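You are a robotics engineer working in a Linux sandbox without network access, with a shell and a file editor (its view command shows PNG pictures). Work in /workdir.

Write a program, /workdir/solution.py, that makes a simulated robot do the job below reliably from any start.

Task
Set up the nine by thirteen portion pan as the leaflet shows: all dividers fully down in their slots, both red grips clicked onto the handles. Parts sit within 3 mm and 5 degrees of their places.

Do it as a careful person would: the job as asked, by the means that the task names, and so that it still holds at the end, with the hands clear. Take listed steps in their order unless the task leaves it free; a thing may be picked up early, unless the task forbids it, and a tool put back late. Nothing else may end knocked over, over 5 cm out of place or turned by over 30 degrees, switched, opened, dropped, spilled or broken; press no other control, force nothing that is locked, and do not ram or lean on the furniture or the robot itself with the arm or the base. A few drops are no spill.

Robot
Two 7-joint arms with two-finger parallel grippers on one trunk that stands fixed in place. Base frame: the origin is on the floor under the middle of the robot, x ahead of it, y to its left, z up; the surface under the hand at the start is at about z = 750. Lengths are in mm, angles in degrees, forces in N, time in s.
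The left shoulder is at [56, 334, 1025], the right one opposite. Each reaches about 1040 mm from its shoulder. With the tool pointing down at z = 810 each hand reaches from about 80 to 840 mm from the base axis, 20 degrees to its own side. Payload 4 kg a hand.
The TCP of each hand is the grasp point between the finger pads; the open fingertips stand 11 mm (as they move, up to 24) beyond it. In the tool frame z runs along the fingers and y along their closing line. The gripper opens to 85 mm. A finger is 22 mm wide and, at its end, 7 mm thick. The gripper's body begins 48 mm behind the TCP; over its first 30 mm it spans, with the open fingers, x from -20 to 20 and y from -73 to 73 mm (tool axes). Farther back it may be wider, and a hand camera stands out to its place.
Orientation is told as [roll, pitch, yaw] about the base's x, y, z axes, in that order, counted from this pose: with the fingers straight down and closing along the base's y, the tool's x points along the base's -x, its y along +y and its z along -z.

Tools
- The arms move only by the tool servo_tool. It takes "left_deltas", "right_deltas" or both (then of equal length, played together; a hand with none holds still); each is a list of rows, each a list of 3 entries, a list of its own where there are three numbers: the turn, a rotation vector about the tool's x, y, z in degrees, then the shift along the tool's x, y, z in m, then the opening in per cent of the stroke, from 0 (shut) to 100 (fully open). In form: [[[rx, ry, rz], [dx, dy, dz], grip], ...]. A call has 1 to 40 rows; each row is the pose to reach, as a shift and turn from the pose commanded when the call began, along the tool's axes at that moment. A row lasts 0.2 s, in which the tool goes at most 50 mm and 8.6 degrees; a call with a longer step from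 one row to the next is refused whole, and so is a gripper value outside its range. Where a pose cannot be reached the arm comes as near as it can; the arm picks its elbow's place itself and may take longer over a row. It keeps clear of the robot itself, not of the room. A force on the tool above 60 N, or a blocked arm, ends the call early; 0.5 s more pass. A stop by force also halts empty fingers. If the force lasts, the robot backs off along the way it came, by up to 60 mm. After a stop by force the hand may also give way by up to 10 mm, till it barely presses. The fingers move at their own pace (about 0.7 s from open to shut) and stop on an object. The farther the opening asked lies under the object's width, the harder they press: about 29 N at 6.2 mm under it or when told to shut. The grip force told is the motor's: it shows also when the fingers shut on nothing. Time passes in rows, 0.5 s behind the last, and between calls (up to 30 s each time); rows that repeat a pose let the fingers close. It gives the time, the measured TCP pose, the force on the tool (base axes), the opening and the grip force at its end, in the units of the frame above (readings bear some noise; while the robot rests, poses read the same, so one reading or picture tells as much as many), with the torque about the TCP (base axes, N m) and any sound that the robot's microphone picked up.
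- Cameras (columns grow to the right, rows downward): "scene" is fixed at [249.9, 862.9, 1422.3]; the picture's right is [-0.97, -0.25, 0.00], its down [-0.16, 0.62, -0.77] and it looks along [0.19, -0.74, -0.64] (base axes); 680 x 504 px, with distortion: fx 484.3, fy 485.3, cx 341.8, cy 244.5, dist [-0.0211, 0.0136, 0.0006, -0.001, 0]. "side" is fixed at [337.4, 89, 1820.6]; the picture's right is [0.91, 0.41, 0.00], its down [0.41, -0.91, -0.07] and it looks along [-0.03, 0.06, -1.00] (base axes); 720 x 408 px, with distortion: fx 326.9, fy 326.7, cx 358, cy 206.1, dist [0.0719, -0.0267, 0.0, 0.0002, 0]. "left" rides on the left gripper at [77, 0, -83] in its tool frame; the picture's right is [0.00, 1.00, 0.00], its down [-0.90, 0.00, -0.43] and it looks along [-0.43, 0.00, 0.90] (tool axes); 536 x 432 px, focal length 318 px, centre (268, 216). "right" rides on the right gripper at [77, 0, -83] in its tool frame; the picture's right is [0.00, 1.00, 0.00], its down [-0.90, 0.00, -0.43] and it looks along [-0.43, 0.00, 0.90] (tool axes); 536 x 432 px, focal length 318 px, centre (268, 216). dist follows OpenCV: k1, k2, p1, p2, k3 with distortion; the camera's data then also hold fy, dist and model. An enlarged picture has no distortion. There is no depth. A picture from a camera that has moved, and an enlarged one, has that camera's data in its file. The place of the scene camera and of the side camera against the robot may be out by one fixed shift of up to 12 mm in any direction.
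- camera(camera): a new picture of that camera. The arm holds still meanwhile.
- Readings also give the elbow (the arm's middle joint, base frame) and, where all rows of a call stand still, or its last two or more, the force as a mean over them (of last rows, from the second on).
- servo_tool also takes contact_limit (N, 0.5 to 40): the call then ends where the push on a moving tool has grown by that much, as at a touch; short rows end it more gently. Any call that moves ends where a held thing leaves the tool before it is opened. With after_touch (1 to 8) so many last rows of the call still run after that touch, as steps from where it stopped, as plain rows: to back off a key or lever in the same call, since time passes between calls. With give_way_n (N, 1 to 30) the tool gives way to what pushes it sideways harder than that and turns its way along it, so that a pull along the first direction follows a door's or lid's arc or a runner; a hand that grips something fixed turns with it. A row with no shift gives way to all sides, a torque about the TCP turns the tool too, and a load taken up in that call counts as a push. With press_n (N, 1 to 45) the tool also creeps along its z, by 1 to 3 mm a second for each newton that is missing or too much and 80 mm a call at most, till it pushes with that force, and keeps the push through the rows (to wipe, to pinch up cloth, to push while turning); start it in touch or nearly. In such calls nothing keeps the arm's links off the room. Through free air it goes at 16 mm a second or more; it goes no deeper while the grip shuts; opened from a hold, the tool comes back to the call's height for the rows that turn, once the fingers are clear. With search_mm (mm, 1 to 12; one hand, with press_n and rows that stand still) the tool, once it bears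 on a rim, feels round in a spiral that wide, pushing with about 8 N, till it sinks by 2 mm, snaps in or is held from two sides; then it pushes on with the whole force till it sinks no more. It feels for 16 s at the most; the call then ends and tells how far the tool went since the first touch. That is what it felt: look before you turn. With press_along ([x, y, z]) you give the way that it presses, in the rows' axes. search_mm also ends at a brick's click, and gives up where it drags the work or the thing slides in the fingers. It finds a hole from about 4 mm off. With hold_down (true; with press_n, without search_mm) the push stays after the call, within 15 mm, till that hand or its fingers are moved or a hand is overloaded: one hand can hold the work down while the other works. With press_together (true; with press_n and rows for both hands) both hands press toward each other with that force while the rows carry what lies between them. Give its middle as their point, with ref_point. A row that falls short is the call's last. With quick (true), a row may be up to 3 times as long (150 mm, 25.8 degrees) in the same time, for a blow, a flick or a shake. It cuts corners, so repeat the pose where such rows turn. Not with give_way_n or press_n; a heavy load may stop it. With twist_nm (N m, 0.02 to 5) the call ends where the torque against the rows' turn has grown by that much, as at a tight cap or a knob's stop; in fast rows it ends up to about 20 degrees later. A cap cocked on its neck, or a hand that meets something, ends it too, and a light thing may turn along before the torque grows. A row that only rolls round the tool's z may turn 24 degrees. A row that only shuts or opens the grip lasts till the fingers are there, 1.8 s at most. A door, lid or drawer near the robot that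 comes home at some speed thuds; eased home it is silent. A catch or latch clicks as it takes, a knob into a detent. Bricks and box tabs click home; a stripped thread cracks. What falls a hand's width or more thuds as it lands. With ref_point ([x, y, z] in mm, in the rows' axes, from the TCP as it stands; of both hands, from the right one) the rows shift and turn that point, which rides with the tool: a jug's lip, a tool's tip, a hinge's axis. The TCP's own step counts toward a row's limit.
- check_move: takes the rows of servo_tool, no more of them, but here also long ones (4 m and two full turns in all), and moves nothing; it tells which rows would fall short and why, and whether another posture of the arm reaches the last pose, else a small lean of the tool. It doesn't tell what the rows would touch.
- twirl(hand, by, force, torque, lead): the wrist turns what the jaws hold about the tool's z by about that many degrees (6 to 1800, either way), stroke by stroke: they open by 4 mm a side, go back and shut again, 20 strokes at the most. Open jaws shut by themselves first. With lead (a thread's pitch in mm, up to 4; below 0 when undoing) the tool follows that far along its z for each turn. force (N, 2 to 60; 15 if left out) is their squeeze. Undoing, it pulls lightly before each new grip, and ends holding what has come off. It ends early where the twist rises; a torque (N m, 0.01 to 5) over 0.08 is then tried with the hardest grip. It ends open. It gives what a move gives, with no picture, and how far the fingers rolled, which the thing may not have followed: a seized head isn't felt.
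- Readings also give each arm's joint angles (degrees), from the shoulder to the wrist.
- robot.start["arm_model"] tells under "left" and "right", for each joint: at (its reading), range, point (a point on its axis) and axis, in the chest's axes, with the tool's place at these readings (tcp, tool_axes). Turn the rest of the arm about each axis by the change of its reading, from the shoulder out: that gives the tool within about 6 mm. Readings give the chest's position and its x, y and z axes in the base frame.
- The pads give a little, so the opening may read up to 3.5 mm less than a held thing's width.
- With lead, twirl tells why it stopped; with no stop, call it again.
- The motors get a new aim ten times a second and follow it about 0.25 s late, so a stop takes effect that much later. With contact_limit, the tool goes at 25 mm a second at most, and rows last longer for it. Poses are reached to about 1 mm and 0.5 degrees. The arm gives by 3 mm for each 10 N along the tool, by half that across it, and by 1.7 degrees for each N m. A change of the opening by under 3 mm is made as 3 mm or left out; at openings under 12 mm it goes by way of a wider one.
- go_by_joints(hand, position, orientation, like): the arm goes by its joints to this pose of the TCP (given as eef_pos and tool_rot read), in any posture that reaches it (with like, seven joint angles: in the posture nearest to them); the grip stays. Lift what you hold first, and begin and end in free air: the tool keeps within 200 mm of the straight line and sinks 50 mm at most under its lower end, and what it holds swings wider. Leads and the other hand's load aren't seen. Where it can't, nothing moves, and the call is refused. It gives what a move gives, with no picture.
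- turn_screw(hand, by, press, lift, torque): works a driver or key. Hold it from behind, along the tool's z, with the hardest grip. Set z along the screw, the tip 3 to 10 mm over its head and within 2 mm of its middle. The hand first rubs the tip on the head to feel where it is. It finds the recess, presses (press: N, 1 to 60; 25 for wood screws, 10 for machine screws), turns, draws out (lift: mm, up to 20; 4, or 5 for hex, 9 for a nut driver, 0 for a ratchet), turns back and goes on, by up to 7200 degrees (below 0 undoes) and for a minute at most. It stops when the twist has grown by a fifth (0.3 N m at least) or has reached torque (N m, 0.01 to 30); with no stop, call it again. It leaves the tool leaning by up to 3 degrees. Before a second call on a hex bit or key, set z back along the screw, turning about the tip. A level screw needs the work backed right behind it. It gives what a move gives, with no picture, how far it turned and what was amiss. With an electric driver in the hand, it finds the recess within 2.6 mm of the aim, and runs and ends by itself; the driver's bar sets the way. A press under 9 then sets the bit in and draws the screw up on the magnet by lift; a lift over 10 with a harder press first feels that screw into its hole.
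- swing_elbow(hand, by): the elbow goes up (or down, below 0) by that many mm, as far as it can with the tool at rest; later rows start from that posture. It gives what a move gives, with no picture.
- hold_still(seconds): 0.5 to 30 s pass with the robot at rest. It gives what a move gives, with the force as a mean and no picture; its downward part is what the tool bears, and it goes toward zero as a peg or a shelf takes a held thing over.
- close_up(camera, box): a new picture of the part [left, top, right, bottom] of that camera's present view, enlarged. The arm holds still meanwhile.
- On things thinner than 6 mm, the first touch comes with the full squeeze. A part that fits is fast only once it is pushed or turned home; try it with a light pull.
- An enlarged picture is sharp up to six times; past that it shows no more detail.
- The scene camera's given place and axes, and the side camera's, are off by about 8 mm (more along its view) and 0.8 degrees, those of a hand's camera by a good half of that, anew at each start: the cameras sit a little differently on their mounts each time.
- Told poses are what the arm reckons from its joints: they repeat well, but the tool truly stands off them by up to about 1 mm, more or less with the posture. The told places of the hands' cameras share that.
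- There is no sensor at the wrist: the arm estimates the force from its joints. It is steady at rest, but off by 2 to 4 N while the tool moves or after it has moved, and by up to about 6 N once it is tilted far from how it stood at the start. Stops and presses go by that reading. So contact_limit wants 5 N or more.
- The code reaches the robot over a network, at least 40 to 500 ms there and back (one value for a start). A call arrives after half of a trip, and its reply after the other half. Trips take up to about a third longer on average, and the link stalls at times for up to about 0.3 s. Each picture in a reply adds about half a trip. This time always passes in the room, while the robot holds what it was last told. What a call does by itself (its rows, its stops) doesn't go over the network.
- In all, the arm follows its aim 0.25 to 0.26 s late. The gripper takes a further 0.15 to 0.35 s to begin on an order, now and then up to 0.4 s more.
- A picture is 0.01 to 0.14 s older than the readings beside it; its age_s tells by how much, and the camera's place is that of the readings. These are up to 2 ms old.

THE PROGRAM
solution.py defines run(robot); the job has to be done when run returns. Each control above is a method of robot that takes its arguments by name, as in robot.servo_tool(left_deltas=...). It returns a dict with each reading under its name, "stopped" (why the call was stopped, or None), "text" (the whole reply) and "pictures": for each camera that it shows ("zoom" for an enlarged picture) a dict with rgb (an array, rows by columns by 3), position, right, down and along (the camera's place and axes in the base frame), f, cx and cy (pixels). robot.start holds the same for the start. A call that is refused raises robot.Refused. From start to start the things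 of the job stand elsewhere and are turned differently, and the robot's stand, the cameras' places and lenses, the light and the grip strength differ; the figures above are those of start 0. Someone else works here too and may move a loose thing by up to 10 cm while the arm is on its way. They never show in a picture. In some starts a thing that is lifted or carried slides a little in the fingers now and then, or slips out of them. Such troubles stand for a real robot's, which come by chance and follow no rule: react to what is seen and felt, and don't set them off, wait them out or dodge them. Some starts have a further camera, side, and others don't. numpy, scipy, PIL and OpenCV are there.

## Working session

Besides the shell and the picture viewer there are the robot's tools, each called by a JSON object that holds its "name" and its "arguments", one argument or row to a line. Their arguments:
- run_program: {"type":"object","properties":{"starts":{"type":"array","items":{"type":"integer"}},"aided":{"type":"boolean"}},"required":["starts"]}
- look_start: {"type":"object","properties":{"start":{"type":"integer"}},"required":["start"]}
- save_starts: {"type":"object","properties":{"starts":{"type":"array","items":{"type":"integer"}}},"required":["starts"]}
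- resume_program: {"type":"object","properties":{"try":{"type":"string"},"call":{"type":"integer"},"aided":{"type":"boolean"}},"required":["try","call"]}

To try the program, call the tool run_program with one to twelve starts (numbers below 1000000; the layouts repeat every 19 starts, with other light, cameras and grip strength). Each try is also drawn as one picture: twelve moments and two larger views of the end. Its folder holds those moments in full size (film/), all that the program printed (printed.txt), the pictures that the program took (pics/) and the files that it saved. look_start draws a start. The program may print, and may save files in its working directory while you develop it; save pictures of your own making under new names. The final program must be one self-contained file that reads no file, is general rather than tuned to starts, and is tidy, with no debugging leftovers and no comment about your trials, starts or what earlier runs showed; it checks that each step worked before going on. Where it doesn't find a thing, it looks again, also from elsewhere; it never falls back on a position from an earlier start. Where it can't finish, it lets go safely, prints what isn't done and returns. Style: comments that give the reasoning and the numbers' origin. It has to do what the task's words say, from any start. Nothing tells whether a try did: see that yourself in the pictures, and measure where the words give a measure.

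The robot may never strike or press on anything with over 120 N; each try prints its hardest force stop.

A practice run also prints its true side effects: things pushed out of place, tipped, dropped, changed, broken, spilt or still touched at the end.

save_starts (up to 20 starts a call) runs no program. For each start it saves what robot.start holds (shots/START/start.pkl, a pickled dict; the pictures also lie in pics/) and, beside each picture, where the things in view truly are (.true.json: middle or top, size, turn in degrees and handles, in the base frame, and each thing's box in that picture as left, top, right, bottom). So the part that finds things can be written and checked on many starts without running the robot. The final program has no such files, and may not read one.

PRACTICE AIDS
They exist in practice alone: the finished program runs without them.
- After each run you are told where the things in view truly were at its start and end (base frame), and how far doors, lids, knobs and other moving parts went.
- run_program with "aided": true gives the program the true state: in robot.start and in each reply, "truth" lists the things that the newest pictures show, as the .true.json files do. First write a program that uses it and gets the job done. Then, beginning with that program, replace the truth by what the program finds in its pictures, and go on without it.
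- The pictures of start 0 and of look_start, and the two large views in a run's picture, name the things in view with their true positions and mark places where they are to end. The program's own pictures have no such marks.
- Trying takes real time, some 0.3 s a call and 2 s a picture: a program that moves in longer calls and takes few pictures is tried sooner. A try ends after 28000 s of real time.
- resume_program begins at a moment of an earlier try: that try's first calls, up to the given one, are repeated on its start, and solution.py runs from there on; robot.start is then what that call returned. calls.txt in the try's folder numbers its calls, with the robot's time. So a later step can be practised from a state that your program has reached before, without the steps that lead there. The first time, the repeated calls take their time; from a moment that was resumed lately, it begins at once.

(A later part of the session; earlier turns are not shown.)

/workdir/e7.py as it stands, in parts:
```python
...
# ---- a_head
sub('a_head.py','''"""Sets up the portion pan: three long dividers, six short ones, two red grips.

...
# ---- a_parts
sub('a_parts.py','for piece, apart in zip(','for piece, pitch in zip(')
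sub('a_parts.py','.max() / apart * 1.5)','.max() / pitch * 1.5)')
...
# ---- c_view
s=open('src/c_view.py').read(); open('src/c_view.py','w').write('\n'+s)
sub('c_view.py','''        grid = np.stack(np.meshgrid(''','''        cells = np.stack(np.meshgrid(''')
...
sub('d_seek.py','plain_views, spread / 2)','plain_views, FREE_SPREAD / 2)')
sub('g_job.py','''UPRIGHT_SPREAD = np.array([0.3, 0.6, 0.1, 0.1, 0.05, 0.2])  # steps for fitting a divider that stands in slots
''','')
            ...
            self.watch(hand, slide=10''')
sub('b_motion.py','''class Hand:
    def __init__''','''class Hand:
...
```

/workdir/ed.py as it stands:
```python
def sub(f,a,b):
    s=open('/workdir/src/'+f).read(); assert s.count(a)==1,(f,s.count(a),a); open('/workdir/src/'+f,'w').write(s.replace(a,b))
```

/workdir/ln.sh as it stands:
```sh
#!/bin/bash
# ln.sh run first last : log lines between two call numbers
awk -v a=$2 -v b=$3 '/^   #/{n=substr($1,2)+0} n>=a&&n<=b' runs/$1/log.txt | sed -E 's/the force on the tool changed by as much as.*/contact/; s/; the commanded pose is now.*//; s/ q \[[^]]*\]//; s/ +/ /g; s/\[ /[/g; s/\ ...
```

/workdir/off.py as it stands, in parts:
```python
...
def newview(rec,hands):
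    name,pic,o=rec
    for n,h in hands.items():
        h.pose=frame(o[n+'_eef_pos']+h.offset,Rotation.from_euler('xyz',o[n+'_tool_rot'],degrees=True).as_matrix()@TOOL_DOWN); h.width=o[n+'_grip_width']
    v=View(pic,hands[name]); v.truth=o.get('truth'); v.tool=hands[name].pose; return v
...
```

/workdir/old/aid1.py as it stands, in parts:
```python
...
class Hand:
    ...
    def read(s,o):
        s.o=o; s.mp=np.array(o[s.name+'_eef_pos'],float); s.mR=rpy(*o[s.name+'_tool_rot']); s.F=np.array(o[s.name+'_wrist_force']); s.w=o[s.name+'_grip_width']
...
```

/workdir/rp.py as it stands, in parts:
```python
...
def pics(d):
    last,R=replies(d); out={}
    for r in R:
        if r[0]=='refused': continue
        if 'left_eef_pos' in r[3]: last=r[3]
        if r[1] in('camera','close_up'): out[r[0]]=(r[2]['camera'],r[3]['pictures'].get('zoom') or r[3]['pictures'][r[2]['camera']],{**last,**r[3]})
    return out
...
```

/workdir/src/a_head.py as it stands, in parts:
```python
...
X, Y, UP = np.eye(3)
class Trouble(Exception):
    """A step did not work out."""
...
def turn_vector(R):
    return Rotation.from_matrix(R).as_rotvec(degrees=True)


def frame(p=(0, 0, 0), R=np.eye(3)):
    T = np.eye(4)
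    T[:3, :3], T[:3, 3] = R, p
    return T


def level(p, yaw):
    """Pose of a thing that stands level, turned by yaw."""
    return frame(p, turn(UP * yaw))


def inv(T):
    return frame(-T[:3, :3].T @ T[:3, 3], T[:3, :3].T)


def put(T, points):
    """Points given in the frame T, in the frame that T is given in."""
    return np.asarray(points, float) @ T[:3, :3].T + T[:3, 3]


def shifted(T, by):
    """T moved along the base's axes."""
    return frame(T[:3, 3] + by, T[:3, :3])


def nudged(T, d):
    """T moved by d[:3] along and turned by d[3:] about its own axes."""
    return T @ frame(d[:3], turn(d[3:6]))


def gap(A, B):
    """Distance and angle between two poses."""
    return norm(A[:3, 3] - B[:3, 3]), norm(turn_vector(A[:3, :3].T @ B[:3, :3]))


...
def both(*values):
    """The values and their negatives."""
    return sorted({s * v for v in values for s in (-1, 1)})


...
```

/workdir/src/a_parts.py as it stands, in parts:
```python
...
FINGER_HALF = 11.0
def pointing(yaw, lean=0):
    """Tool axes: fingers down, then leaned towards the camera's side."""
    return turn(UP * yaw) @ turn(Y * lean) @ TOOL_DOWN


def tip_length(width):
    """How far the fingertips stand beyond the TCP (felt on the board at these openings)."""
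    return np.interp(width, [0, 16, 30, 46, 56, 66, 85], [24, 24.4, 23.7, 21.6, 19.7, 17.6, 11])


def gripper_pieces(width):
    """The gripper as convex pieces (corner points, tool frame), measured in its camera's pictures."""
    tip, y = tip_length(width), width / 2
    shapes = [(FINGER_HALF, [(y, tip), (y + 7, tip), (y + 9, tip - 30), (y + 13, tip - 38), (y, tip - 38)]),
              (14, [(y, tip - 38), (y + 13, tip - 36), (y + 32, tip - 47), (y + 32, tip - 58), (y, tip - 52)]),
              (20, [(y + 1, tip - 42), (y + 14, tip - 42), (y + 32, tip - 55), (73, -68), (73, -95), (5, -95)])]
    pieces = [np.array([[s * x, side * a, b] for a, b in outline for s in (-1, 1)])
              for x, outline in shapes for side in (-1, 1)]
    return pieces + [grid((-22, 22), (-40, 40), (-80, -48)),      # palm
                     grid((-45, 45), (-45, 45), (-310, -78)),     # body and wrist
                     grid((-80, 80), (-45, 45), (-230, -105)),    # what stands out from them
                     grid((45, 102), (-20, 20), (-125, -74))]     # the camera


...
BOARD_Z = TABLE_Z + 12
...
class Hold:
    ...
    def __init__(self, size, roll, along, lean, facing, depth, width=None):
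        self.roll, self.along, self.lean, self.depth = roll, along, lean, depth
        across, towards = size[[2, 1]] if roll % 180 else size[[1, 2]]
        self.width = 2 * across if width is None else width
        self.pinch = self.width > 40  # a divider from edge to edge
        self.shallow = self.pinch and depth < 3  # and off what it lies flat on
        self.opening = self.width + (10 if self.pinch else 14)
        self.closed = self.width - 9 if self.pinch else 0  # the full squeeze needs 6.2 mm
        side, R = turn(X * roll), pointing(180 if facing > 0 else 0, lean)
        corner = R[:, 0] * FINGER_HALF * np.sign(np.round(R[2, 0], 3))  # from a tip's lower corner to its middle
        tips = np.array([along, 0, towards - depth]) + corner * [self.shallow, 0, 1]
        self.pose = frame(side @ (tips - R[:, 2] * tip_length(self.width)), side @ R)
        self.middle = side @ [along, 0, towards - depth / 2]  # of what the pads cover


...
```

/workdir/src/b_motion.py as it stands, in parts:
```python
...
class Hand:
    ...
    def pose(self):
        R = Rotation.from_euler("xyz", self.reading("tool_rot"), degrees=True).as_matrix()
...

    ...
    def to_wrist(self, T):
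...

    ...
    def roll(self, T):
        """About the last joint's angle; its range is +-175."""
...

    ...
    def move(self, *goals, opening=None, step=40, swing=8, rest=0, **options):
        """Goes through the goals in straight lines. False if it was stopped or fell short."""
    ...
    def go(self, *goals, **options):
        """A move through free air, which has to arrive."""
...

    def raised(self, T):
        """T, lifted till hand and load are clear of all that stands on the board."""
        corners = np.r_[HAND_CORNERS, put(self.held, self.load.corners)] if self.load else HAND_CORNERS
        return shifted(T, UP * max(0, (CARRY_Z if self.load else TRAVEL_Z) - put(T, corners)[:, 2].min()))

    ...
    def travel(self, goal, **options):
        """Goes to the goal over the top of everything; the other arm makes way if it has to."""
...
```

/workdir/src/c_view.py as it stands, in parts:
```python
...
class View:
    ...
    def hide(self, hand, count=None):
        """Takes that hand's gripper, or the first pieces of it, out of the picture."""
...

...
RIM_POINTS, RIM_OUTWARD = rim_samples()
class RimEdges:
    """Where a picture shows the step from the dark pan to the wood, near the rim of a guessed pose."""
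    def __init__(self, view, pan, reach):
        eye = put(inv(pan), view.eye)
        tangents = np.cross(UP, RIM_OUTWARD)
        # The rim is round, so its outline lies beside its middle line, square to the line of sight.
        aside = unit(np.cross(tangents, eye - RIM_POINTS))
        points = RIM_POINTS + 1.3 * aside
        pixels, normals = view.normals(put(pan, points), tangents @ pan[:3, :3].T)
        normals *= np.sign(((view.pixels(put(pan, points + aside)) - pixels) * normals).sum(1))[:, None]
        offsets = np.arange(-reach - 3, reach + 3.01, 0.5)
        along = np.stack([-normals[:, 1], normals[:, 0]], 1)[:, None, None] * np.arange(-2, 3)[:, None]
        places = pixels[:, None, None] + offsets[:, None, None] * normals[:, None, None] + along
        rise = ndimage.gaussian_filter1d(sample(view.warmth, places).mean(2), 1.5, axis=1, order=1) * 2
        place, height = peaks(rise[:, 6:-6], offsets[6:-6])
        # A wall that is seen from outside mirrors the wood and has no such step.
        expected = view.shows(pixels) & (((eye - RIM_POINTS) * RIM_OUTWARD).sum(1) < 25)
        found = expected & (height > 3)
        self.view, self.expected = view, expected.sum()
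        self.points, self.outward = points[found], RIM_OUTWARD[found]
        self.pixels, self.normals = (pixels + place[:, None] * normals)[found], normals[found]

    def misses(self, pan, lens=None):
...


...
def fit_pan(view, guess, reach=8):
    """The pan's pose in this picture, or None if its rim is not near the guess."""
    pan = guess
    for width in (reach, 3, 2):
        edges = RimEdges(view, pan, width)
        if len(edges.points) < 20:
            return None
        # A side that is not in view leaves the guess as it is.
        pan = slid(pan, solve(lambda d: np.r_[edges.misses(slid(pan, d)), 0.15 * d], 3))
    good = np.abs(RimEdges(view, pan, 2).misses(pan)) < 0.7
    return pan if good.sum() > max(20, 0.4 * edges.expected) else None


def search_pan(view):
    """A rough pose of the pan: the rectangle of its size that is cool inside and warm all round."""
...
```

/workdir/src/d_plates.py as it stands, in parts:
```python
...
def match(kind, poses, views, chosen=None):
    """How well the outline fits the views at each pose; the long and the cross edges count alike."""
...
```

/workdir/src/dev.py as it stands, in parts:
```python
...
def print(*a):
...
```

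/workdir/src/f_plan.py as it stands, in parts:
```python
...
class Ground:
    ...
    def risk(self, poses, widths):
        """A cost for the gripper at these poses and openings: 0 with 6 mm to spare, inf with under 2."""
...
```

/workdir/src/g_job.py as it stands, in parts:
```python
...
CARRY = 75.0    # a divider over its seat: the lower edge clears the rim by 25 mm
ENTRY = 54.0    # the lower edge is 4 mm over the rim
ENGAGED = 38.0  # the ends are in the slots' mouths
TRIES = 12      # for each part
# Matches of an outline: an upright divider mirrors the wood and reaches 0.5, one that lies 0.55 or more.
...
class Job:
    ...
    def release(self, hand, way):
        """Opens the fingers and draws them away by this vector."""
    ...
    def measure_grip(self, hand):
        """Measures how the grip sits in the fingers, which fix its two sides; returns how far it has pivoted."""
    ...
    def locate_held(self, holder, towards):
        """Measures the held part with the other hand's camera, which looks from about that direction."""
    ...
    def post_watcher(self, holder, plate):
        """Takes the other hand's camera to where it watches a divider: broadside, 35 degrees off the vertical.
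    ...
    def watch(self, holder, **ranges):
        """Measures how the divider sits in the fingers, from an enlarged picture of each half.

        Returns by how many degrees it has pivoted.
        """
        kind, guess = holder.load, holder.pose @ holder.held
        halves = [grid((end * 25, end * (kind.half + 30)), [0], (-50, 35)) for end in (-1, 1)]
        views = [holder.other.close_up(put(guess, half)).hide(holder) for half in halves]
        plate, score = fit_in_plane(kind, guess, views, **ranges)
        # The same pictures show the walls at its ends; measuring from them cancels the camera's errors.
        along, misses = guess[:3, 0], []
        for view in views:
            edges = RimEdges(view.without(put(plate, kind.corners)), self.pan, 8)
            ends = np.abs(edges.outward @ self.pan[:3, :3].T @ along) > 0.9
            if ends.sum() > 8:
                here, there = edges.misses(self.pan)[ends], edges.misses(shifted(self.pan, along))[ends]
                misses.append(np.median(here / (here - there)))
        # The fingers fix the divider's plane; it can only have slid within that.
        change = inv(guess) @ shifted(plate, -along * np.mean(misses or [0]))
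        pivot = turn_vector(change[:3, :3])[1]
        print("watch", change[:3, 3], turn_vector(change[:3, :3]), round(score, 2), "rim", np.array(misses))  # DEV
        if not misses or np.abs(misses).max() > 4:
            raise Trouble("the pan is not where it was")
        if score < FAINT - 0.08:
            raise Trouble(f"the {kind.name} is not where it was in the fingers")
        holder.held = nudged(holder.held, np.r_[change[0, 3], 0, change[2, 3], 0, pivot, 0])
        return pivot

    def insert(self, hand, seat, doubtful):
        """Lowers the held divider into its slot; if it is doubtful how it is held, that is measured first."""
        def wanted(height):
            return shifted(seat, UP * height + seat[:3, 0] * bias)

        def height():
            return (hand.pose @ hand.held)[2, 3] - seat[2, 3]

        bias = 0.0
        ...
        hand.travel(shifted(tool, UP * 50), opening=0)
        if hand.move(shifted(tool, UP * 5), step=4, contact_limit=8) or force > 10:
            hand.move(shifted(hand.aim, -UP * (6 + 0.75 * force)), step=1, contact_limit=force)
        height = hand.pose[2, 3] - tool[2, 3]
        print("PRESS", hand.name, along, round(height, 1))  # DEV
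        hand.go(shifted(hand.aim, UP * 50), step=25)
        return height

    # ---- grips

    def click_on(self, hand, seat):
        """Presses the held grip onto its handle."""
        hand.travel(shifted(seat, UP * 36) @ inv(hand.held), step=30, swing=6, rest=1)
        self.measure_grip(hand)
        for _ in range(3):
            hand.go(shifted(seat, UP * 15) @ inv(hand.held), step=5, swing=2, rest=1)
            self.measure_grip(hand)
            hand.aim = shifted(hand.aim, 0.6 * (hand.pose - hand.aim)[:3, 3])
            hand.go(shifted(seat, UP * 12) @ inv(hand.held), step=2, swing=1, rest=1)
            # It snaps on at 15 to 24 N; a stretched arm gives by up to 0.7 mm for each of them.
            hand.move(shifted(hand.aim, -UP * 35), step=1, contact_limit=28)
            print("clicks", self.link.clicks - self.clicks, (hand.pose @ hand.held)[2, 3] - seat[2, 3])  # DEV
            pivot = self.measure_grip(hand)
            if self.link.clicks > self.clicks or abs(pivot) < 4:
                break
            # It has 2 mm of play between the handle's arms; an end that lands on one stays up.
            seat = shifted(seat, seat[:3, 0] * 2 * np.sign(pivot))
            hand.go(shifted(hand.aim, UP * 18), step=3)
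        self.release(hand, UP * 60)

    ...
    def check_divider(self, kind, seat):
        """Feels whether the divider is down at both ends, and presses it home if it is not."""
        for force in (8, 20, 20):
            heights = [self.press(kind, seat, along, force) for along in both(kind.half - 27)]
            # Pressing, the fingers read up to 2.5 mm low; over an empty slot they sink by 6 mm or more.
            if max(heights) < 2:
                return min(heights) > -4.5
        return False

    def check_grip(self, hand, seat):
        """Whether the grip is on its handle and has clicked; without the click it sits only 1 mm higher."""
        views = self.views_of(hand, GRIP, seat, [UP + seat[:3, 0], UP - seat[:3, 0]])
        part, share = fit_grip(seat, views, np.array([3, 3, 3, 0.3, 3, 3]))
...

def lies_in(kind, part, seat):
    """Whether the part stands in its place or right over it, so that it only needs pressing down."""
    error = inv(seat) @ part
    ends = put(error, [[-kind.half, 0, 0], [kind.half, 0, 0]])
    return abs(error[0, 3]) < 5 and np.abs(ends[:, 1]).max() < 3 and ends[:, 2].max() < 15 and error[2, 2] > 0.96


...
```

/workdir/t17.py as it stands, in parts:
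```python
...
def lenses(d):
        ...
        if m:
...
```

```bash
cd /workdir && cat > t34.py <<'EOF'
from t17 import *
import re
# per-axis counts of good rim points in check_pan and calibration pictures
def counts(view,pan):
    e=RimEdges(view,pan,2); g=np.abs(e.misses(pan))<0.7
    return np.r_[np.abs(e.outward[g,:2]).sum(0),g.sum()/max(e.expected,1)]
allc=[];cal=[]
for d in sorted(glob.glob('runs/02[01]_*')+glob.glob('runs/019_*')):
    d=d[5:]; P=pics(d); hands=lenses(d); n=0; pan=None; rows=[]; recent=[]
    for l in open(f'runs/{d}/log.txt'):
        m=re.match(r'\s+#(\d+) (\S+) (\S+)',l)
        if m:
            n=int(m[1])
            if m[2]=='camera': recent.append(n)
        m=re.match(r'(left|right) lens \[(.*)\] \[(.*)\] (.*)',l)
        if m:
            p=level([*map(float,m[3].split()),BOARD_Z],float(m[4]))
            if m[1]=='left': pan=p
            for k in recent[-5:]:
                v=newview(P[k],hands).hide(hands['left' if P[k][0]=='right' else 'right']); q=fit_pan(v,pan,8)
                cal.append(counts(v,q) if q is not None else np.zeros(3))
        if l.startswith('pan moved'):
            v=newview(P[n],hands).hide(hands['left' if P[n][0]=='right' else 'right']); q=fit_pan(v,pan)
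            if q is None:
                q=fit_pan(v,search_pan(v)); print(d,n,'searched')
            pan=q; rows.append(np.r_[counts(v,q),n])
    rows=np.array(rows); print(d,len(rows),'min',rows[:,:3].min(0),'med',np.median(rows[:,:3],0))
cal=np.array(cal).reshape(-1,5,3); print('cal min',cal.min(0),'med',np.median(cal,0))
EOF
time python t34.py
```

```text
019_start120 16 min [66.   41.    0.93] med [82.5  62.    0.98]
019_start121 23 min [83.  38.   0.9] med [86.   55.    0.95]
019_start122 16 min [82.   46.    0.95] med [89.5 65.   1. ]
019_start123 17 min [72.   54.    0.97] med [88. 65.  1.]
019_start124 16 min [69.   55.    0.97] med [84.5  62.5   0.99]
019_start125 15 min [83.   51.    0.91] med [87. 64.  1.]
020_start200 13 min [71.   55.    0.99] med [87. 64.  1.]
020_start201 11 min [79.   61.    0.96] med [85.   64.    0.99]
020_start202 14 min [81.   58.    0.97] med [86.  64.5  1. ]
020_start203 13 min [57.  48.   0.7] med [85. 65.  1.]
020_start204 12 min [84.   63.    0.99] med [86. 64.  1.]
020_start205 12 min [84.   46.    0.98] med [87.   65.    0.99]
020_start206 14 min [75.   38.    0.91] med [84.   57.    0.97]
020_start207 11 min [68.   50.    0.96] med [86.   63.    0.99]
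020_start208 15 min [75.   58.    0.96] med [91. 66.  1.]
020_start209 11 min [75.   62.    0.97] med [85. 63.  1.]
021_start210 11 min [78.   44.    0.96] med [86. 63.  1.]
021_start211 12 min [83.   45.    0.97] med [88.   65.5   0.99]
021_start212 11 min [86. 46.  1.] med [88. 65.  1.]
021_start213 18 min [75.   47.    0.84] med [88.5  57.    0.94]
021_start214 11 min [68.   55.    0.95] med [86.   65.    0.99]
021_start215 11 min [69.    0.    0.47] med [85.   14.    0.66]
021_start216 16 min [74.   46.    0.89] med [87. 64.  1.]
021_start217 11 min [87. 45.  1.] med [87. 64.  1.]
021_start218 11 min [66.   53.    0.99] med [86. 63.  1.]
021_start222 11 min [80.   35.    0.96] med [90.   65.    0.98]
021_start225 14 min [74.   42.    0.99] med [85. 63.  1.]
021_start227 11 min [77.   63.    0.98] med [87. 65.  1.]
cal min [[68.   28.    0.95]
 [34.   31.    0.89]
 [79.   34.    0.92]
 [94.   49.    0.97]
 [74.   52.    0.89]] med [[73. 34.  1.]
 [81. 46.  1.]
 [88. 68.  1.]
 [97. 55.  1.]
 [85. 66.  1.]]
real	0m13.279s
user	0m11.487s
sys	0m1.886s
```

```bash
cd /workdir && grep -n "seat 41.6" runs/021_start213/log.txt; n=$(grep -n "seat 41.6" runs/021_start213/log.txt | cut -d: -f1); sed -n "$((n-22)),$((n+22))p" runs/021_start213/log.txt | sed -E 's/the force on the tool changed by as much as.*/contact/; s/; the commanded pose is now.*//; s/ q \[[^]]*\]//; s/ +/ /g' | cut -c1-170
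```

```text
610:seat 41.60139161659367
watch [-2.1 0.3 1.3] [-0.1 0.4 -0. ] 0.58 rim [1.6 0.3]
 #455 1049s l se [ 520.4 -157.5 864.1] [ 0 6 -180] F [ 0 -3 2] w 2.1 
 #456 close_up right [214, 234, 345, 339] 
 #457 close_up right [214, 93, 344, 198] 
watch [0.7 0.3 0.4] [-0.2 -0.1 -0. ] 0.47 rim [0.6]
entry error [1.1 0.4 0. ] [ 0.1 -0.3 0.1]
 #458 1051s l se [ 520.5 -157.6 864.3] [ 0 6 -180] F [ 0 -3 2] w 2.1 
 #459 close_up right [214, 233, 345, 338] 
 #460 close_up right [214, 92, 344, 197] 
watch [-0.1 0.4 -0.3] [-0.1 0. -0. ] 0.47 rim [0.6]
entry error [ 1.1 0.3 -0.1] [ 0.1 -0.2 0.1]
 #461 1054s l se [ 519. -158. 865.2] [ 0 6 -180] F [-1 -3 2] w 2.1 
 #462 close_up right [214, 234, 345, 340] 
 #463 close_up right [214, 93, 344, 198] 
watch [-0. 0.6 -0.2] [-0.1 0. 0. ] 0.5 rim [0.6]
entry error [-0.5 -0.1 0.6] [ 0.1 -0.2 0.1]
 #464 1058s l se [ 519.6 -158.3 855. ] [ 0 5 180] F [ 0 -2 7] w 2.1 {'contact_limit': 7} 
 #465 close_up right [220, 234, 348, 337] 
 #466 close_up right [220, 95, 348, 198] 
watch [-0.1 0.3 -0.2] [-0.1 0.1 -0.3] 0.5 rim [0.6]
 #467 1060s l se [ 520.9 -158.4 852.7] [ 0 6 180] F [ 1 -2 2] w 2.1 {'contact_limit': 10} ["stopped in row 4 (left hand): contact
 #468 1062s l se [ 521.1 -157.9 852.5] [ 0 6 180] F [ 3 -3 2] w 2.1 {'contact_limit': 8} ["stopped in row 7 (left hand): contact
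seat 41.60139161659367
 #469 1064s l se [ 519.5 -158. 852.2] [ 0 6 -180] F [ 0 -2 0] w 16.1 
 #470 1066s l se [ 519.9 -157.7 911.3] [ 0 6 -180] F [ 0 -1 1] w 16.1 
 #471 1068s l se [ 512.3 -158. 884.9] [ 0 0 -180] F [ 0 -2 1] w 0.0 
 #472 1069s l se [ 512.5 -158.4 879.7] [ 0 0 -180] F [-1 -1 3] w 0.0 {'contact_limit': 8} ["stopped in row 4 (left hand): contact
PRESS left -86.5 43.7
 #473 1071s l se [ 512. -157.2 929.4] [ 0 0 -180] F [0 0 0] w 0.0 
 #474 1077s l se [ 415.6 601. 1058.5] [ 0 0 -180] F [-1 -1 1] w 0.0 
 #475 1080s r se [ 686.9 -159.4 886.2] [ 0 0 180] F [-2 -1 0] w 0.0 
 #476 1083s r se [ 686.8 -159. 862. ] [ 0 0 180] F [-1 -1 -1] w 0.0 {'contact_limit': 8} ["stopped in row 9 (right hand): contact
PRESS right 86.5 26.0
 #477 1084s r se [ 686.6 -159.8 912.4] [ 0 0 180] F [-2 2 -2] w 0.0 
 #478 1086s r se [ 513.1 -159.5 885. ] [ 0 0 180] F [-3 0 0] w 0.0 
 #479 1088s r se [ 514.2 -159.7 879.5] [ 0 0 180] F [0 0 2] w 0.0 {'contact_limit': 8} ["stopped in row 5 (right hand): contact
 #480 1093s r se [ 513.5 -159.5 858.1] [ 0 0 180] F [-2 1 2] w 0.0 {'contact_limit': 20} 
PRESS right -86.5 22.1
 #481 1094s r se [ 513. -159.8 907.4] [ 0 0 180] F [-3 0 0] w 0.0 
 #482 1097s r se [ 686.2 -159. 885.6] [ 0 0 180] F [-2 0 -1] w 0.0 
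 #483 1100s r se [ 686.1 -159.1 853.8] [ 0 0 180] F [-1 0 1] w 0.0 {'contact_limit': 8} ["stopped in row 11 (right hand): contact
 #484 1105s r se [ 686.6 -157.8 850.7] [ 0 0 180] F [0 2 3] w 0.0 {'contact_limit': 20} ["stopped in row 21 (right hand): contact
PRESS right 86.5 14.7
 #485 1106s r se [ 685.7 -158.8 898.5] [ 0 0 180] F [-1 0 0] w 0.0 
 #486 1109s r se [ 512.3 -160.1 883.6] [ 0 0 180] F [-2 0 0] w 0.0 
```

```bash
cd /workdir && n=$(grep -n "seat 22.27" runs/018_start120/log.txt | cut -d: -f1); sed -n "$((n-10)),$((n+16))p" runs/018_start120/log.txt | sed -E 's/the force on the tool changed by as much as.*/contact/; s/; the commanded pose is now.*//; s/ q \[[^]]*\]//; s/ +/ /g' | cut -c1-170
```

```text
 #437 close_up right [215, 232, 346, 338] 
 #438 close_up right [215, 91, 345, 196] 
watch [-0. -0.8 -0.2] [-3.5 0. 0.3] 0.56 rim [-0.2 0.2]
entry error [-0.3 -0.1 0.4] [ 0. 0.1 -0.1]
 #439 988s l se [570.6 107.7 874.1] [ 0 16 179] F [1 1 2] w 2.1 {'contact_limit': 7} 
 #440 close_up right [224, 231, 349, 333] 
 #441 close_up right [223, 95, 349, 196] 
watch [ 0.2 -0.9 0.3] [-3.5 0.1 0.4] 0.54 rim [-0.1 0.2]
 #442 990s l se [570.5 106.6 857.8] [ 0 16 179] F [-1 0 2] w 2.1 {'contact_limit': 10} ["stopped in row 8 (left hand): contact
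 #443 992s l se [570.4 106.6 857.8] [ 0 16 179] F [0 1 2] w 2.1 {'contact_limit': 8} ["stopped in row 7 (left hand): contact
seat 22.27824317118302
 #444 993s l se [570.4 106.5 857.7] [ 0 16 179] F [0 1 1] w 16.1 
 #445 995s l se [570.6 107. 918.3] [ 0 16 180] F [1 1 0] w 16.1 
 #446 997s l se [509. 108.3 885.4] [ 0 0 179] F [-1 0 1] w 0.0 
 #447 999s l se [509.9 107.7 858.2] [ 0 0 179] F [-1 1 3] w 0.0 {'contact_limit': 8} ["stopped in row 10 (left hand): contact
PRESS left -86.5 22.2
 #448 1000s l se [509.7 108.9 908.4] [ 0 0 179] F [0 2 1] w 0.0 
 #449 1003s l se [682.9 108. 884.9] [ 0 0 180] F [0 0 1] w 0.0 
 #450 1006s l se [683.6 107.5 857.3] [ 0 0 180] F [-1 0 3] w 0.0 {'contact_limit': 8} ["stopped in row 10 (left hand): contact
PRESS left 86.5 21.3
 #451 1006s l se [682.5 107. 907.2] [ 0 0 180] F [0 1 0] w 0.0 
 #452 1009s l se [508. 107.7 886.3] [ 0 0 179] F [0 0 1] w 0.0 
 #453 1012s l se [508.9 106.8 858.2] [ 0 0 179] F [0 1 2] w 0.0 {'contact_limit': 8} ["stopped in row 10 (left hand): contact
 #454 1015s l se [508.5 105.9 857.8] [ 0 0 179] F [1 0 3] w 0.0 {'contact_limit': 20} ["stopped in row 15 (left hand): contact
PRESS left -86.5 21.8
 #455 1016s l se [509.1 106.9 907. ] [ 0 0 180] F [0 2 0] w 0.0 
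 #456 1019s l se [683.4 108.1 884.3] [ 0 0 180] F [-2 2 0] w 0.0 
```

```bash
cd /workdir && cp -r src old/src_021 && python - <<'EOF'
from ed import sub
# ---- B
sub('c_view.py', """        self.view, self.expected = view, expected.sum()
""", """        self.view, self.expected = view, np.abs(RIM_OUTWARD[expected, :2]).sum(0)  # on the long and the short walls
""")
sub('c_view.py', """    good = np.abs(RimEdges(view, pan, 2).misses(pan)) < 0.7
    return pan if good.sum() > max(20, 0.4 * edges.expected) else None
""", """    # A pan that has slid along two of its walls still fits those, so each pair has to agree on its own.
    edges = RimEdges(view, pan, 2)
    good = np.abs(edges.outward[np.abs(edges.misses(pan)) < 0.7, :2]).sum(0)
    return pan if (good > np.maximum(10, 0.4 * edges.expected)).all() else None
""")
# ---- trim
sub('b_motion.py', """    def raised(self, T):
""", """    def trim(self):
        \"\"\"Lets the next move make up for most of what the tool stands off its aim; all of it would overshoot.\"\"\"
        error = inv(self.aim) @ self.pose
        self.aim = nudged(self.aim, 0.6 * np.r_[error[:3, 3], turn_vector(error[:3, :3])])

    def raised(self, T):
""")
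sub('g_job.py', """            self.measure_grip(hand)
            hand.aim = shifted(hand.aim, 0.6 * (hand.pose - hand.aim)[:3, 3])
""", """            self.measure_grip(hand)
            hand.trim()
""")
# ---- C
sub('g_job.py', """ENGAGED = 38.0  # the ends are in the slots' mouths
""", """ENGAGED = 35.0  # the ends are 7 mm down between the ribs
""")
s=open('src/g_job.py').read()
a=s.index("    def insert(self"); b=s.index("    # ---- grips")
new='''    def line_up(self, hand, plate):
        """Brings the held divider to this pose, by what the other hand's camera sees."""
        self.watch(hand, slide=10, sink=12, pivot=8)
        hand.go(plate @ inv(hand.held), step=6, swing=1.5, rest=1)
        for _ in range(3):
            self.watch(hand, slide=4, sink=6, pivot=3)
            along, aside, up = ends_off(hand.load, hand.pose @ hand.held, plate).T
            print("entry error", along, aside, up)  # DEV
            # There is 1 mm of play at each end, and the slots' mouths take in a little more than that.
            if np.abs(along).max() < 0.6 and np.abs(aside).max() < 1.1 and np.ptp(up) < 2.5:
                return
            hand.trim()
            hand.go(plate @ inv(hand.held), step=2, swing=1, rest=1)

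    def insert(self, hand, seat, doubtful):
        """Lowers the held divider into its slot; if it is doubtful how it is held, that is measured first."""
        def heights():
            return ends_off(kind, hand.pose @ hand.held, seat)[:, 2]

        kind, over = hand.load, shifted(seat, UP * CARRY)
        hand.travel(over @ inv(hand.held), step=30, swing=6, rest=1)
        if doubtful:
            hold = hand.hold
            self.locate_held(hand, -seat[:3, 1] * np.sign(seat[:3, 1] @ hand.other.to_wrist(hand.aim)))
            if hand.hold.roll != hold.roll:
                raise Trouble("the divider is upside down")
            hand.go(over @ inv(hand.held), step=10, swing=3, rest=1)
        self.post_watcher(hand, shifted(seat, UP * ENTRY))
        along, aside = 0.0, np.zeros(2)
        for other_side in (1.2, -1.2, 0, 2.2, -2.2, 0, 0):
            yaw = np.degrees((aside[1] - aside[0]) / (2 * kind.half))
            self.line_up(hand, seat @ level([along, aside.mean(), ENTRY], yaw))
            hand.move(shifted(hand.aim, UP * (ENGAGED - ENTRY)), step=2, rest=1, contact_limit=7)
            # A caught end is seldom felt, for the divider pivots in the fingers; but it is seen to stay up.
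            self.watch(hand, slide=4, sink=10, pivot=9)
            up = heights()
            caught = up > ENGAGED + 3.5
            print("CAUGHT" if caught.any() else "engaged", up, along, aside)  # DEV
            if not caught.any():
                break
            # On the rim (50, less the corner's 3 mm) it stands too far towards that end; on a rib (42), off to a side.
            along += 0.7 * np.sign(up[0] - up[1]) * (np.ptp(up) > 2)
            if up.max() < 45.5:
                aside[caught] = other_side
            hand.go(shifted(hand.aim, UP * (CARRY - ENGAGED - 5)), step=8)
        else:
            raise Trouble("the divider does not enter its slot")
        # It slides down freely; the last millimetres go slowly, until it is felt to stand on the floor.
        hand.move(shifted(hand.aim, -UP * (heights().mean() - 5)), step=4, contact_limit=10)
        hand.move(shifted(hand.aim, -UP * (heights().mean() + 2.5)), step=1, contact_limit=8)
        print("seat", heights().mean())  # DEV
        if heights().mean() > 10:
            hand.go(shifted(hand.aim, UP * (CARRY - heights().mean())), step=8)
            raise Trouble("the divider sticks in its slot")
        self.release(hand, UP * 60)

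    def press(self, kind, seat, along, force):
        """Presses on the part's top with shut fingers; returns how far above its place it is there."""
        options, ground = [], self.ground()
        # The fingers stand askew, or a divider's edge could wedge between them and be lifted.
        for hand, lean, yaw in itertools.product(self.hands, both(0, 8, 16, 24), both(30, 150)):
            R = pointing(yaw, lean)
            tool = seat @ frame([along, 0, kind.size[2]] + from_corner(R) - R[:, 2] * tip_length(0), R)
            strain = hand.strain(np.array([tool, shifted(tool, UP * 90)])).max()
            cost = (5 * strain + 0.5 * abs(lean) + 0.1 * sum(gap(tool, hand.aim)) + 0.03 * abs(hand.roll(tool))
                    + ground.risk([shifted(tool, UP * 1.5)], [0]))
            options.append((cost, hand, tool))
        _, hand, tool = min(options, key=lambda option: option[0])
        hand.travel(shifted(tool, UP * 55), opening=0)
        if hand.move(shifted(tool, UP * 5), step=4, contact_limit=8) or force > 10:
            hand.move(shifted(hand.aim, -UP * (6 + 0.75 * force)), step=1, contact_limit=force)
        height = hand.pose[2, 3] - tool[2, 3]
        print("PRESS", hand.name, along, round(height, 1))  # DEV
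        hand.go(shifted(hand.aim, UP * 50), step=25)
        return height

'''
s=s[:a]+new+s[b:]
open('src/g_job.py','w').write(s)
sub('g_job.py', """            if max(heights) < 2:
                return min(heights) > -4.5
        return False
""", """            if max(heights) < 2:
                return min(heights) > -4.5
            # One that stands this high is caught or askew, and pressing would only wedge it.
            if max(heights) > 18:
                break
        return False
""")
sub('g_job.py', """def lies_in(kind, part, seat):
    \"\"\"Whether the part stands in its place or right over it, so that it only needs pressing down.\"\"\"
    error = inv(seat) @ part
    ends = put(error, [[-kind.half, 0, 0], [kind.half, 0, 0]])
""", """def ends_off(kind, part, place):
    \"\"\"How far each end of the part is from its end of the place: lengthwise, sideways and up.\"\"\"
    ends = np.array([-X, X]) * kind.half
    return put(inv(place) @ part, ends) - ends


def lies_in(kind, part, seat):
    \"\"\"Whether the part stands in its place or right over it, so that it only needs pressing down.\"\"\"
    error, ends = inv(seat) @ part, ends_off(kind, part, seat)
""")
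sub('g_job.py', """        \"\"\"Measures how the divider sits in the fingers, from an enlarged picture of each half.

        Returns by how many degrees it has pivoted.
        \"\"\"
""", """        \"\"\"Measures how the divider sits in the fingers, from an enlarged picture of each half.\"\"\"
""")
sub('g_job.py', """0, pivot, 0])
        return pivot
""", """0, pivot, 0])
""")
sub('a_parts.py', """        corner = R[:, 0] * FINGER_HALF * np.sign(np.round(R[2, 0], 3))  # from a tip's lower corner to its middle
        tips = np.array([along, 0, towards - depth]) + corner * [self.shallow, 0, 1]
""", """        tips = np.array([along, 0, towards - depth]) + from_corner(R) * [self.shallow, 0, 1]
""")
sub('a_head.py', """def gripper_pieces(width):
""", """def from_corner(R):
    \"\"\"From the lower corner of a leaning fingertip to the tip's middle, for these tool axes.\"\"\"
    return R[:, 0] * FINGER_HALF * np.sign(np.round(R[2, 0], 3))


def gripper_pieces(width):
""")
EOF
grep -n "def lies_in" -A6 src/g_job.py; cat ed.py; sed -n 60,90p src/e_grips.py; grep -h "CHECK" runs/02*/log.txt | awk '{print}' | sed -E 's/ +/ /g' | sort -t']' -k3 | head -8
```

```text
645:def lies_in(kind, part, seat):
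646-    """Whether the part stands in its place or right over it, so that it only needs pressing down."""
647-    error, ends = inv(seat) @ part, ends_off(kind, part, seat)
648-    return abs(error[0, 3]) < 5 and np.abs(ends[:, 1]).max() < 3 and ends[:, 2].max() < 15 and error[2, 2] > 0.96
649-
650-
651-def run(robot):
def sub(f,a,b):
    s=open('/workdir/src/'+f).read(); assert s.count(a)==1,(f,s.count(a),a); open('/workdir/src/'+f,'w').write(s.replace(a,b))
    """Outline pixels of the patches that come within reach (mm) of the guessed grip, except at the fingers."""
    patches = [pixels for pixels in red_patches(view) if np.median(outside_grip(view, guess, pixels)) < reach]
    pixels = np.concatenate(patches + [np.zeros((0, 2))])
    pixels = pixels[view.shows(pixels)]
    return pixels[::len(pixels) // 200 + 1]


def fit_grip(guess, views, doubt, reach=8, squash=1):
    """The grip's pose from its red outline, and the share of that outline which it explains.

    squash scales its three sizes, for the rubber gives between the fingers.
    """
    outlines = [(view, grip_outline(view, guess, reach)) for view in views]
    if sum(len(pixels) for _, pixels in outlines) < 40:
        return guess, 0

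    def misses(d):
        return np.concatenate([outside_grip(view, nudged(guess, d), pixels, squash) for view, pixels in outlines])

    def residuals(d):
        # An outline inside the grip's own may just be the edge of something in front of it.
        miss = misses(d)
        return np.r_[np.where(miss > 0, miss, -np.log1p(np.abs(miss))), 0.5 * d / doubt]

    d = np.zeros(6)
    for loss, scale in (("soft_l1", 1.0), ("cauchy", 0.4)):
        d = least_squares(residuals, d, loss=loss, f_scale=scale, max_nfev=20).x
    return nudged(guess, d), np.exp(-(misses(d) / 0.8) ** 2).mean()


def channel_contrast(pose, views):
CHECK [-2. -0. -0.9] [-0.2 0. 0. ] 0.59 
CHECK [ 0.8 -0. 0.2] [-0. -0.4 0.3] 0.62 
CHECK [ 0.2 0.3 -1.7] [-1.1 0.3 -0.3] 0.68 
CHECK [-0.8 0.2 0.9] [-0.1 0.2 0.1] 0.7 
CHECK [ -4.6 -2.9 -10.3] [ 6.5 2.1 -0.7] 0.71 
CHECK [ 0.6 -1. -1.9] [-0. -0.4 -0. ] 0.71 
CHECK [-1.5 0.5 1.2] [-0.7 0.8 0.3] 0.71 
CHECK [ 0.9 -0.6 0.9] [ 3.3 -0.4 -0.1] 0.73 Traceback (most recent call last):
  File "<stdin>", line 150, in <module>
  File "/workdir/ed.py", line 2, in sub
    s=open('/workdir/src/'+f).read(); assert s.count(a)==1,(f,s.count(a),a); open('/workdir/src/'+f,'w').write(s.replace(a,b))
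                                             ^^^^^^^^^^^^^
AssertionError: ('a_head.py', 0, 'def gripper_pieces(width):\n')
```

```bash
cd /workdir && python rp.py 3 536 021_start222:166,339,369
```

```text
(no output)
```

View /workdir/v/a.png

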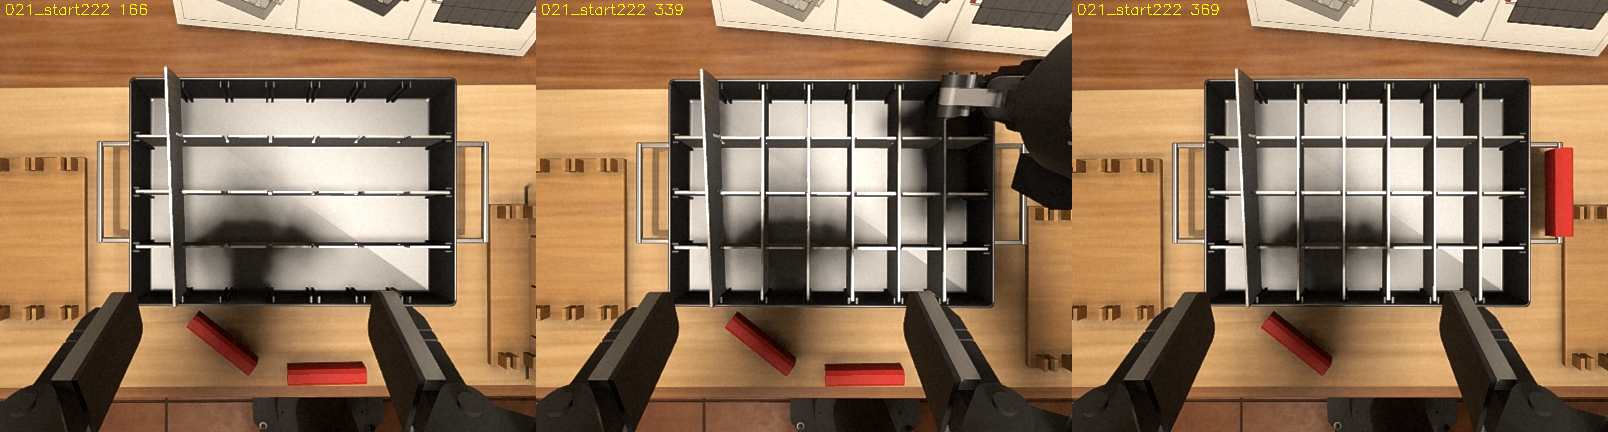

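```bash
cd /workdir && python - <<'EOF'
from ed import sub
sub('a_parts.py', """def gripper_pieces(width):
""", """def from_corner(R):
    \"\"\"From the lower corner of a leaning fingertip to the tip's middle, for these tool axes.\"\"\"
    return R[:, 0] * FINGER_HALF * np.sign(np.round(R[2, 0], 3))


def gripper_pieces(width):
""")
EOF
grep -h "CHECK" runs/02*/log.txt runs/019*/log.txt| sed -E 's/[][]/ /g' | awk '{print $2,$3,$4,"|",$5,$6,$7,"|",$8}' | awk '{a=$3<0?-$3:$3; b=$2<0?-$2:$2; c=$1<0?-$1:$1; if (a>2||b>1.5||c>2.5) print}'; ./ln.sh 021_start222 158 166 140
```

```text
1.1 -0.8 -2.1 | -0. -0.2 -0.2 | 0.85
-0.8 -0.5 -3.1 | -0. 0.2 -0.2 | 0.84
-1.3 -0.4 -2.1 | 0.4 0.4 -0.3 | 0.81
-0.8 0.7 -2.2 | -1.6 0.3 0. | 0.87
-2.2 -0.9 -4.7 | 2.8 0.8 -0.3 | 0.78
1.3 -0.8 -2.4 | 0.1 -0.1 0.2 | 0.87
-4.6 -2.9 -10.3 | 6.5 2.1 -0.7 | 0.71
-4.6 -1.2 -8.9 | 5.4 2.3 -0.5 | 0.75
-0.8 0.8 -2.8 | 0. 0.1 -0.2 | 0.84
-0.8 -0.3 -3.7 | 0. 0. -0.2 | 0.83
-1.2 0.3 -2.3 | 0.2 -1.8 0. | 0.75
-0.6 0.9 -2.7 | 0.1 0.4 0. | 0.81
0.2 -0.5 -2.1 | -0.3 0.1 -0.3 | 0.9
-0.2 0.9 -2.1 | -0. 0.6 -0.2 | 0.43
-2.4 -0.5 -2.6 | -0. 0.2 -0.1 | 0.44
-2.8 -0.9 -2.7 | 1.3 0.3 -0.1 | 0.69
-1.2 -0.3 -2.1 | 0. 0.2 -1.5 | 0.47
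-0.2 -0.1 -2.3 | -0. 0.2 -0. | 0.83
 #158 339s l [559.2 260.9 835.8] [0 0 180] F [0 1 3] w 0.0 cl8 ["stopped in row 11 (left hand): contact
PRESS left -86.5 -0.2
 #159 340s l [558.8 260.3 885.9] [0 0 179] F [2 2 0] w 0.0 
 #160 343s l [728. 258.7 886.8] [0 8 180] F [2 2 2] w 0.0 
 #161 346s l [727.7 259.3 842.2] [0 8 180] F [2 -1 3] w 0.0 cl8 
 #162 349s l [728. 259.1 836.5] [0 8 180] F [1 0 2] w 0.0 cl8 ["stopped in row 12 (left hand): contact
PRESS left 86.5 -0.8
 #163 350s l [727.5 259.2 886.5] [0 8 180] F [0 0 -2] w 0.0 
 #164 357s r [418. -600.8 1060.4] [0 0 180] F [0 1 1] w 85.2 
 #165 360s l [580.5 172.7 1033.4] [0 26 -180] F [1 0 2] w 85.2 
 #166 camera left 
pan moved [0.5 -0.1] -0.0
```

```bash
cd /workdir && grep -n "lens" runs/021_start211/log.txt; grep -h "lens" runs/02*/log.txt | sed -E 's/ +/ /g' | cut -c1-75 | paste - - | head -24; grep -B8 "CHECK \[ -4.6 -2.9\|CHECK \[ -4.6  -2.9" runs/021_start211/log.txt | cut -c1-170; sed -n 1,22p runs/021_start211/log.txt | cut -c1-150
```

```text
15:left lens [-1.1 -4.4  3.6  0.2 -0.5  0.1 -0.1] [494.6  10.1] -0.127342049551981
27:right lens [-7.4  0.8  4.6  0.2 -0.5 -0.5 -0.1] [492.3  10.5] -0.057228997327913055
left lens [ 0.6 1. -0.3 0.2 0. 0.3 -0.1] [502.3 184.7] 0.08299607391662672	right lens [-3.4 -0.4 5.8 -0.1 0.1 -0.4 -0.1] [501.3 185.3] 0.5625602673118
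left lens [ 1.2 1.8 -4.2 -0. -0. -0. -0.1] [502.1 136.9] 0.0512175172618751	right lens [ 7.6 -0.5 -1.8 0.1 0.2 -0.6 -0. ] [501.8 137.8] 0.4694274831733
left lens [-2.5 -1.7 -0.5 -0. -0.3 0.5 -0.1] [498.5 211.2] -0.3821910892865	right lens [ 2. 3.4 -3.3 -0.1 -0.2 -0. -0.1] [499.7 212.2] -0.3489932008219
left lens [-2.7 -2.3 -4. 0.1 -0.2 0.6 0. ] [645. 145.1] -0.293490434281186	right lens [ 0.8 2.8 5.1 0.2 -0.4 -0.4 0.3] [644.6 141.6] 0.370295163056496
left lens [-2.6 1.9 3. 0.3 -0.1 0.4 0. ] [596.7 195.3] 0.4231630413604394	right lens [ 1.9 -1.5 -7.4 0.3 -0. 0. 0.1] [595.9 194.8] 0.6778189076677139
left lens [-1.8 -2.2 3.5 0.3 -0.2 0.4 -0.2] [454.3 70.4] -0.702573098708400	right lens [ 0.6 -3.4 -1.4 0.1 0.1 -0.4 -0.1] [454. 71.7] -0.52748334975705
left lens [-1.9 -0.6 1.2 -0.3 0.2 0.3 -0.1] [645.5 -18.6] 0.363556374164320	right lens [ 1.2 6.1 -4.2 0.4 -0.1 -0.1 -0.3] [645.1 -19.8] 0.7650359147551
left lens [ 5.3 3. -4.7 0.3 -0.1 0.1 -0.1] [595.5 92.8] -0.1195963586358252	right lens [ 1.7 2.6 0.4 -0. -0.2 0.1 -0.1] [596.1 93.4] 0.0780247372160382
left lens [-0.4 -8.2 1.9 0.2 -0.4 0.4 -0.1] [507.2 189. ] -0.09153879196315	right lens [ 0.5 -3.6 12.4 -0.2 0.1 0. -0.1] [506.9 189.4] 0.23854844637717
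left lens [-2.8 2.9 -6.2 0.2 0.1 0.1 -0.1] [448. 164.2] 0.8210745766349913	right lens [-0.5 -3.9 2.9 -0.5 0.5 -0.2 -0.1] [448.2 162.1] 0.9676627040921
left lens [ 5.9 3.4 -2.1 -0.2 -0. 0.1 -0.2] [604.4 18.6] -0.227764986518246	right lens [ 2. 1. -4.9 0.2 -0.3 -0.1 -0.3] [605.6 18.4] -0.020159154988515
left lens [-1.1 -4.4 3.6 0.2 -0.5 0.1 -0.1] [494.6 10.1] -0.127342049551981	right lens [-7.4 0.8 4.6 0.2 -0.5 -0.5 -0.1] [492.3 10.5] -0.05722899732791
left lens [-3.1 -2.8 7.7 0.3 -0.2 0.2 -0.2] [450.6 94.2] -0.083231250560412	right lens [ 3. -2.9 1.6 -0.5 0.7 0. -0.1] [450.7 95.4] 0.2728277211462132
left lens [ 3.4 0.4 -1.7 0.4 0.3 0.2 -0.1] [600.1 -40.2] -0.314350536039650	right lens [ 1.6 -3.8 6.1 0.4 0.2 0. -0.1] [599.8 -41.6] -0.029679710301643
left lens [ 1.8 1.1 11.4 -0.1 0.1 0.1 0. ] [499. 202.3] 0.736230899003337	right lens [ 1.7 -1.2 -5.8 0.6 -0.5 -0.1 -0.2] [498.4 203.2] 0.895901347080
left lens [-3.3 2.4 4.9 -0.1 -0.1 0.3 -0.2] [596.2 33.9] -0.513194316315707	right lens [ 4.5 -1.1 -3.4 0.5 -0.3 -0.3 -0.1] [595.8 34.6] -0.272586498790
left lens [ 1.1 -1.7 -1. 0.3 -0.1 0.1 -0. ] [498.2 47.7] 0.6222762561265086	right lens [ 1.5 -0.1 4.5 -0.1 0.3 -0.3 -0.2] [497.3 47.6] 0.87903574892898
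left lens [ 3. -2.8 0.5 0.2 0.1 0.2 -0.1] [445. 1.5] -0.051167675590211535	right lens [ 1.1 -0.4 1.8 0.3 -0. 0.4 -0.2] [445.7 -0.4] 0.1026528916083803
left lens [-4.6 -0.9 -2.1 0.4 -0.1 0.4 -0.3] [596.3 93.4] -0.02155144444534	right lens [ 0.8 2.5 -7.8 -0.1 -0. -0. -0.2] [595.2 93.6] 0.001574180508329
left lens [ 5.9 -5.7 -0.2 -0. -0.3 0.4 -0.1] [645.7 143.7] 0.03418080381522	right lens [ 2. -0.1 -1.9 0.4 -0.3 0.1 -0.5] [643.9 143.7] 0.40630695964647
left lens [-0.3 0.6 -2.7 0.4 0.2 0.5 0. ] [646.3 -19.8] 0.4710654903269106	right lens [-2.2 4.5 -5.6 0.2 0.3 -0.1 -0.1] [645.5 -19.8] 0.67383456527710
left lens [ 0.6 -4. 0.4 0.4 -0.1 -0.2 -0. ] [506.7 190.7] -0.12429213565103	right lens [-0.7 1.7 5.4 0.2 0.1 -0.2 0. ] [505.7 189.4] 0.2406276662171977
   #405 close_up left [88, 123, 445, 411] 
in hand [-0.1  0.1  0.3] [0.  0.1 0. ] 0.98 
   #406 862s l se [495.8 209.8 827.6] [   0    2 -180] F [-1  1 -1] w 34.0 q [ -1  37 -25 104  23  42 -36]  
   #407 863s l se [495.3 209.1 887.8] [   0    2 -180] F [-1  1 -1] w 34.0 q [ -3  31 -28 100  19  51 -33]  
   #408 865s l se [560.3 251.7 970.3] [ 14 -24 179] F [0 2 0] w 85.2 q [-11  52 -30  52   4 102 -15]  
   #409 close_up left [162, 56, 395, 243] 
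   #410 872s l se [414.2 237.  967.7] [-21 -21  31] F [0 0 0] w 85.2 q [-75  14 -99 133  42  25  98]  
   #411 close_up left [156, 47, 396, 241] 
CHECK [ -4.6  -2.9 -10.3] [ 6.5  2.1 -0.7] 0.71 
   #1 8s r go [ 420.2 -600.4 1059.4] [  0   0 180] F [ 1  1 -1] w 85.2 q [-32  19   7  80  -2  80  39]  
   #2 14s l go [ 420.1  600.3 1060. ] [  0   0 180] F [ 1  0 -1] w 85.2 q [-33  19   6  80  -2  80  39]  
   #3 18s l se [ 505.5   79.5 1191.6] [   0   25 -180] F [ 1 -1 -1] w 85.2 q [ 22  14 -22  71  22  78 -44]  
   #4 camera left  
   #5 22s l se [ 472.5  136.6 1034.5] [   0   25 -180] F [ 0  0 -1] w 85.2 q [ 17   8 -20 106  24  47 -50]  
   #6 camera left  
   #7 24s l se [475.9  46.1 966.3] [   0   11 -180] F [0 0 0] w 85.2 q [ 22  27 -24  91  21  58 -53]  
   #8 camera left  
   #9 26s l se [ 433.1  -84.4 1033.4] [  0  26 180] F [ 1  0 -2] w 85.2 q [ 48  27 -19  82  35  66 -77]  
   #10 camera left  
   #11 29s l se [ 433.4   49.9 1024.5] [  0  26 135] F [-1  0  0] w 85.2 q [-11  13 -52 108  12  39  -1]  
   #12 camera left  
   #13 31s l se [ 456.7   39.9 1003.7] [ 0 26 90] F [0 1 0] w 85.2 q [-20  35 -66  94  15  53  45]  
   #14 camera left  
left lens [-1.1 -4.4  3.6  0.2 -0.5  0.1 -0.1] [494.6  10.1] -0.127342049551981
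   #15 36s r se [ 481.  -119.3 1033.3] [   0   26 -180] F [0 0 0] w 85.2 q [ 19  10 -20 104  26  48 -52]  
   #16 camera right  
   #17 41s l se [ 419.8  600.4 1060.2] [  0   0 180] F [ 0  1 -2] w 85.2 q [-65  25 -43  79  17  82  22]  
   #18 43s r se [483.2 -29.2 966.1] [   0   10 -180] F [0 1 0] w 85.2 q [ 26  29 -21  87  20  60 -53]  
   #19 camera right  
   #20 45s r se [ 441.3  100.3 1033.8] [  0  25 180] F [-1  1  0] w 85.2 q [ 49  29 -18  78  34  67 -76]  
   #21 camera right  
```

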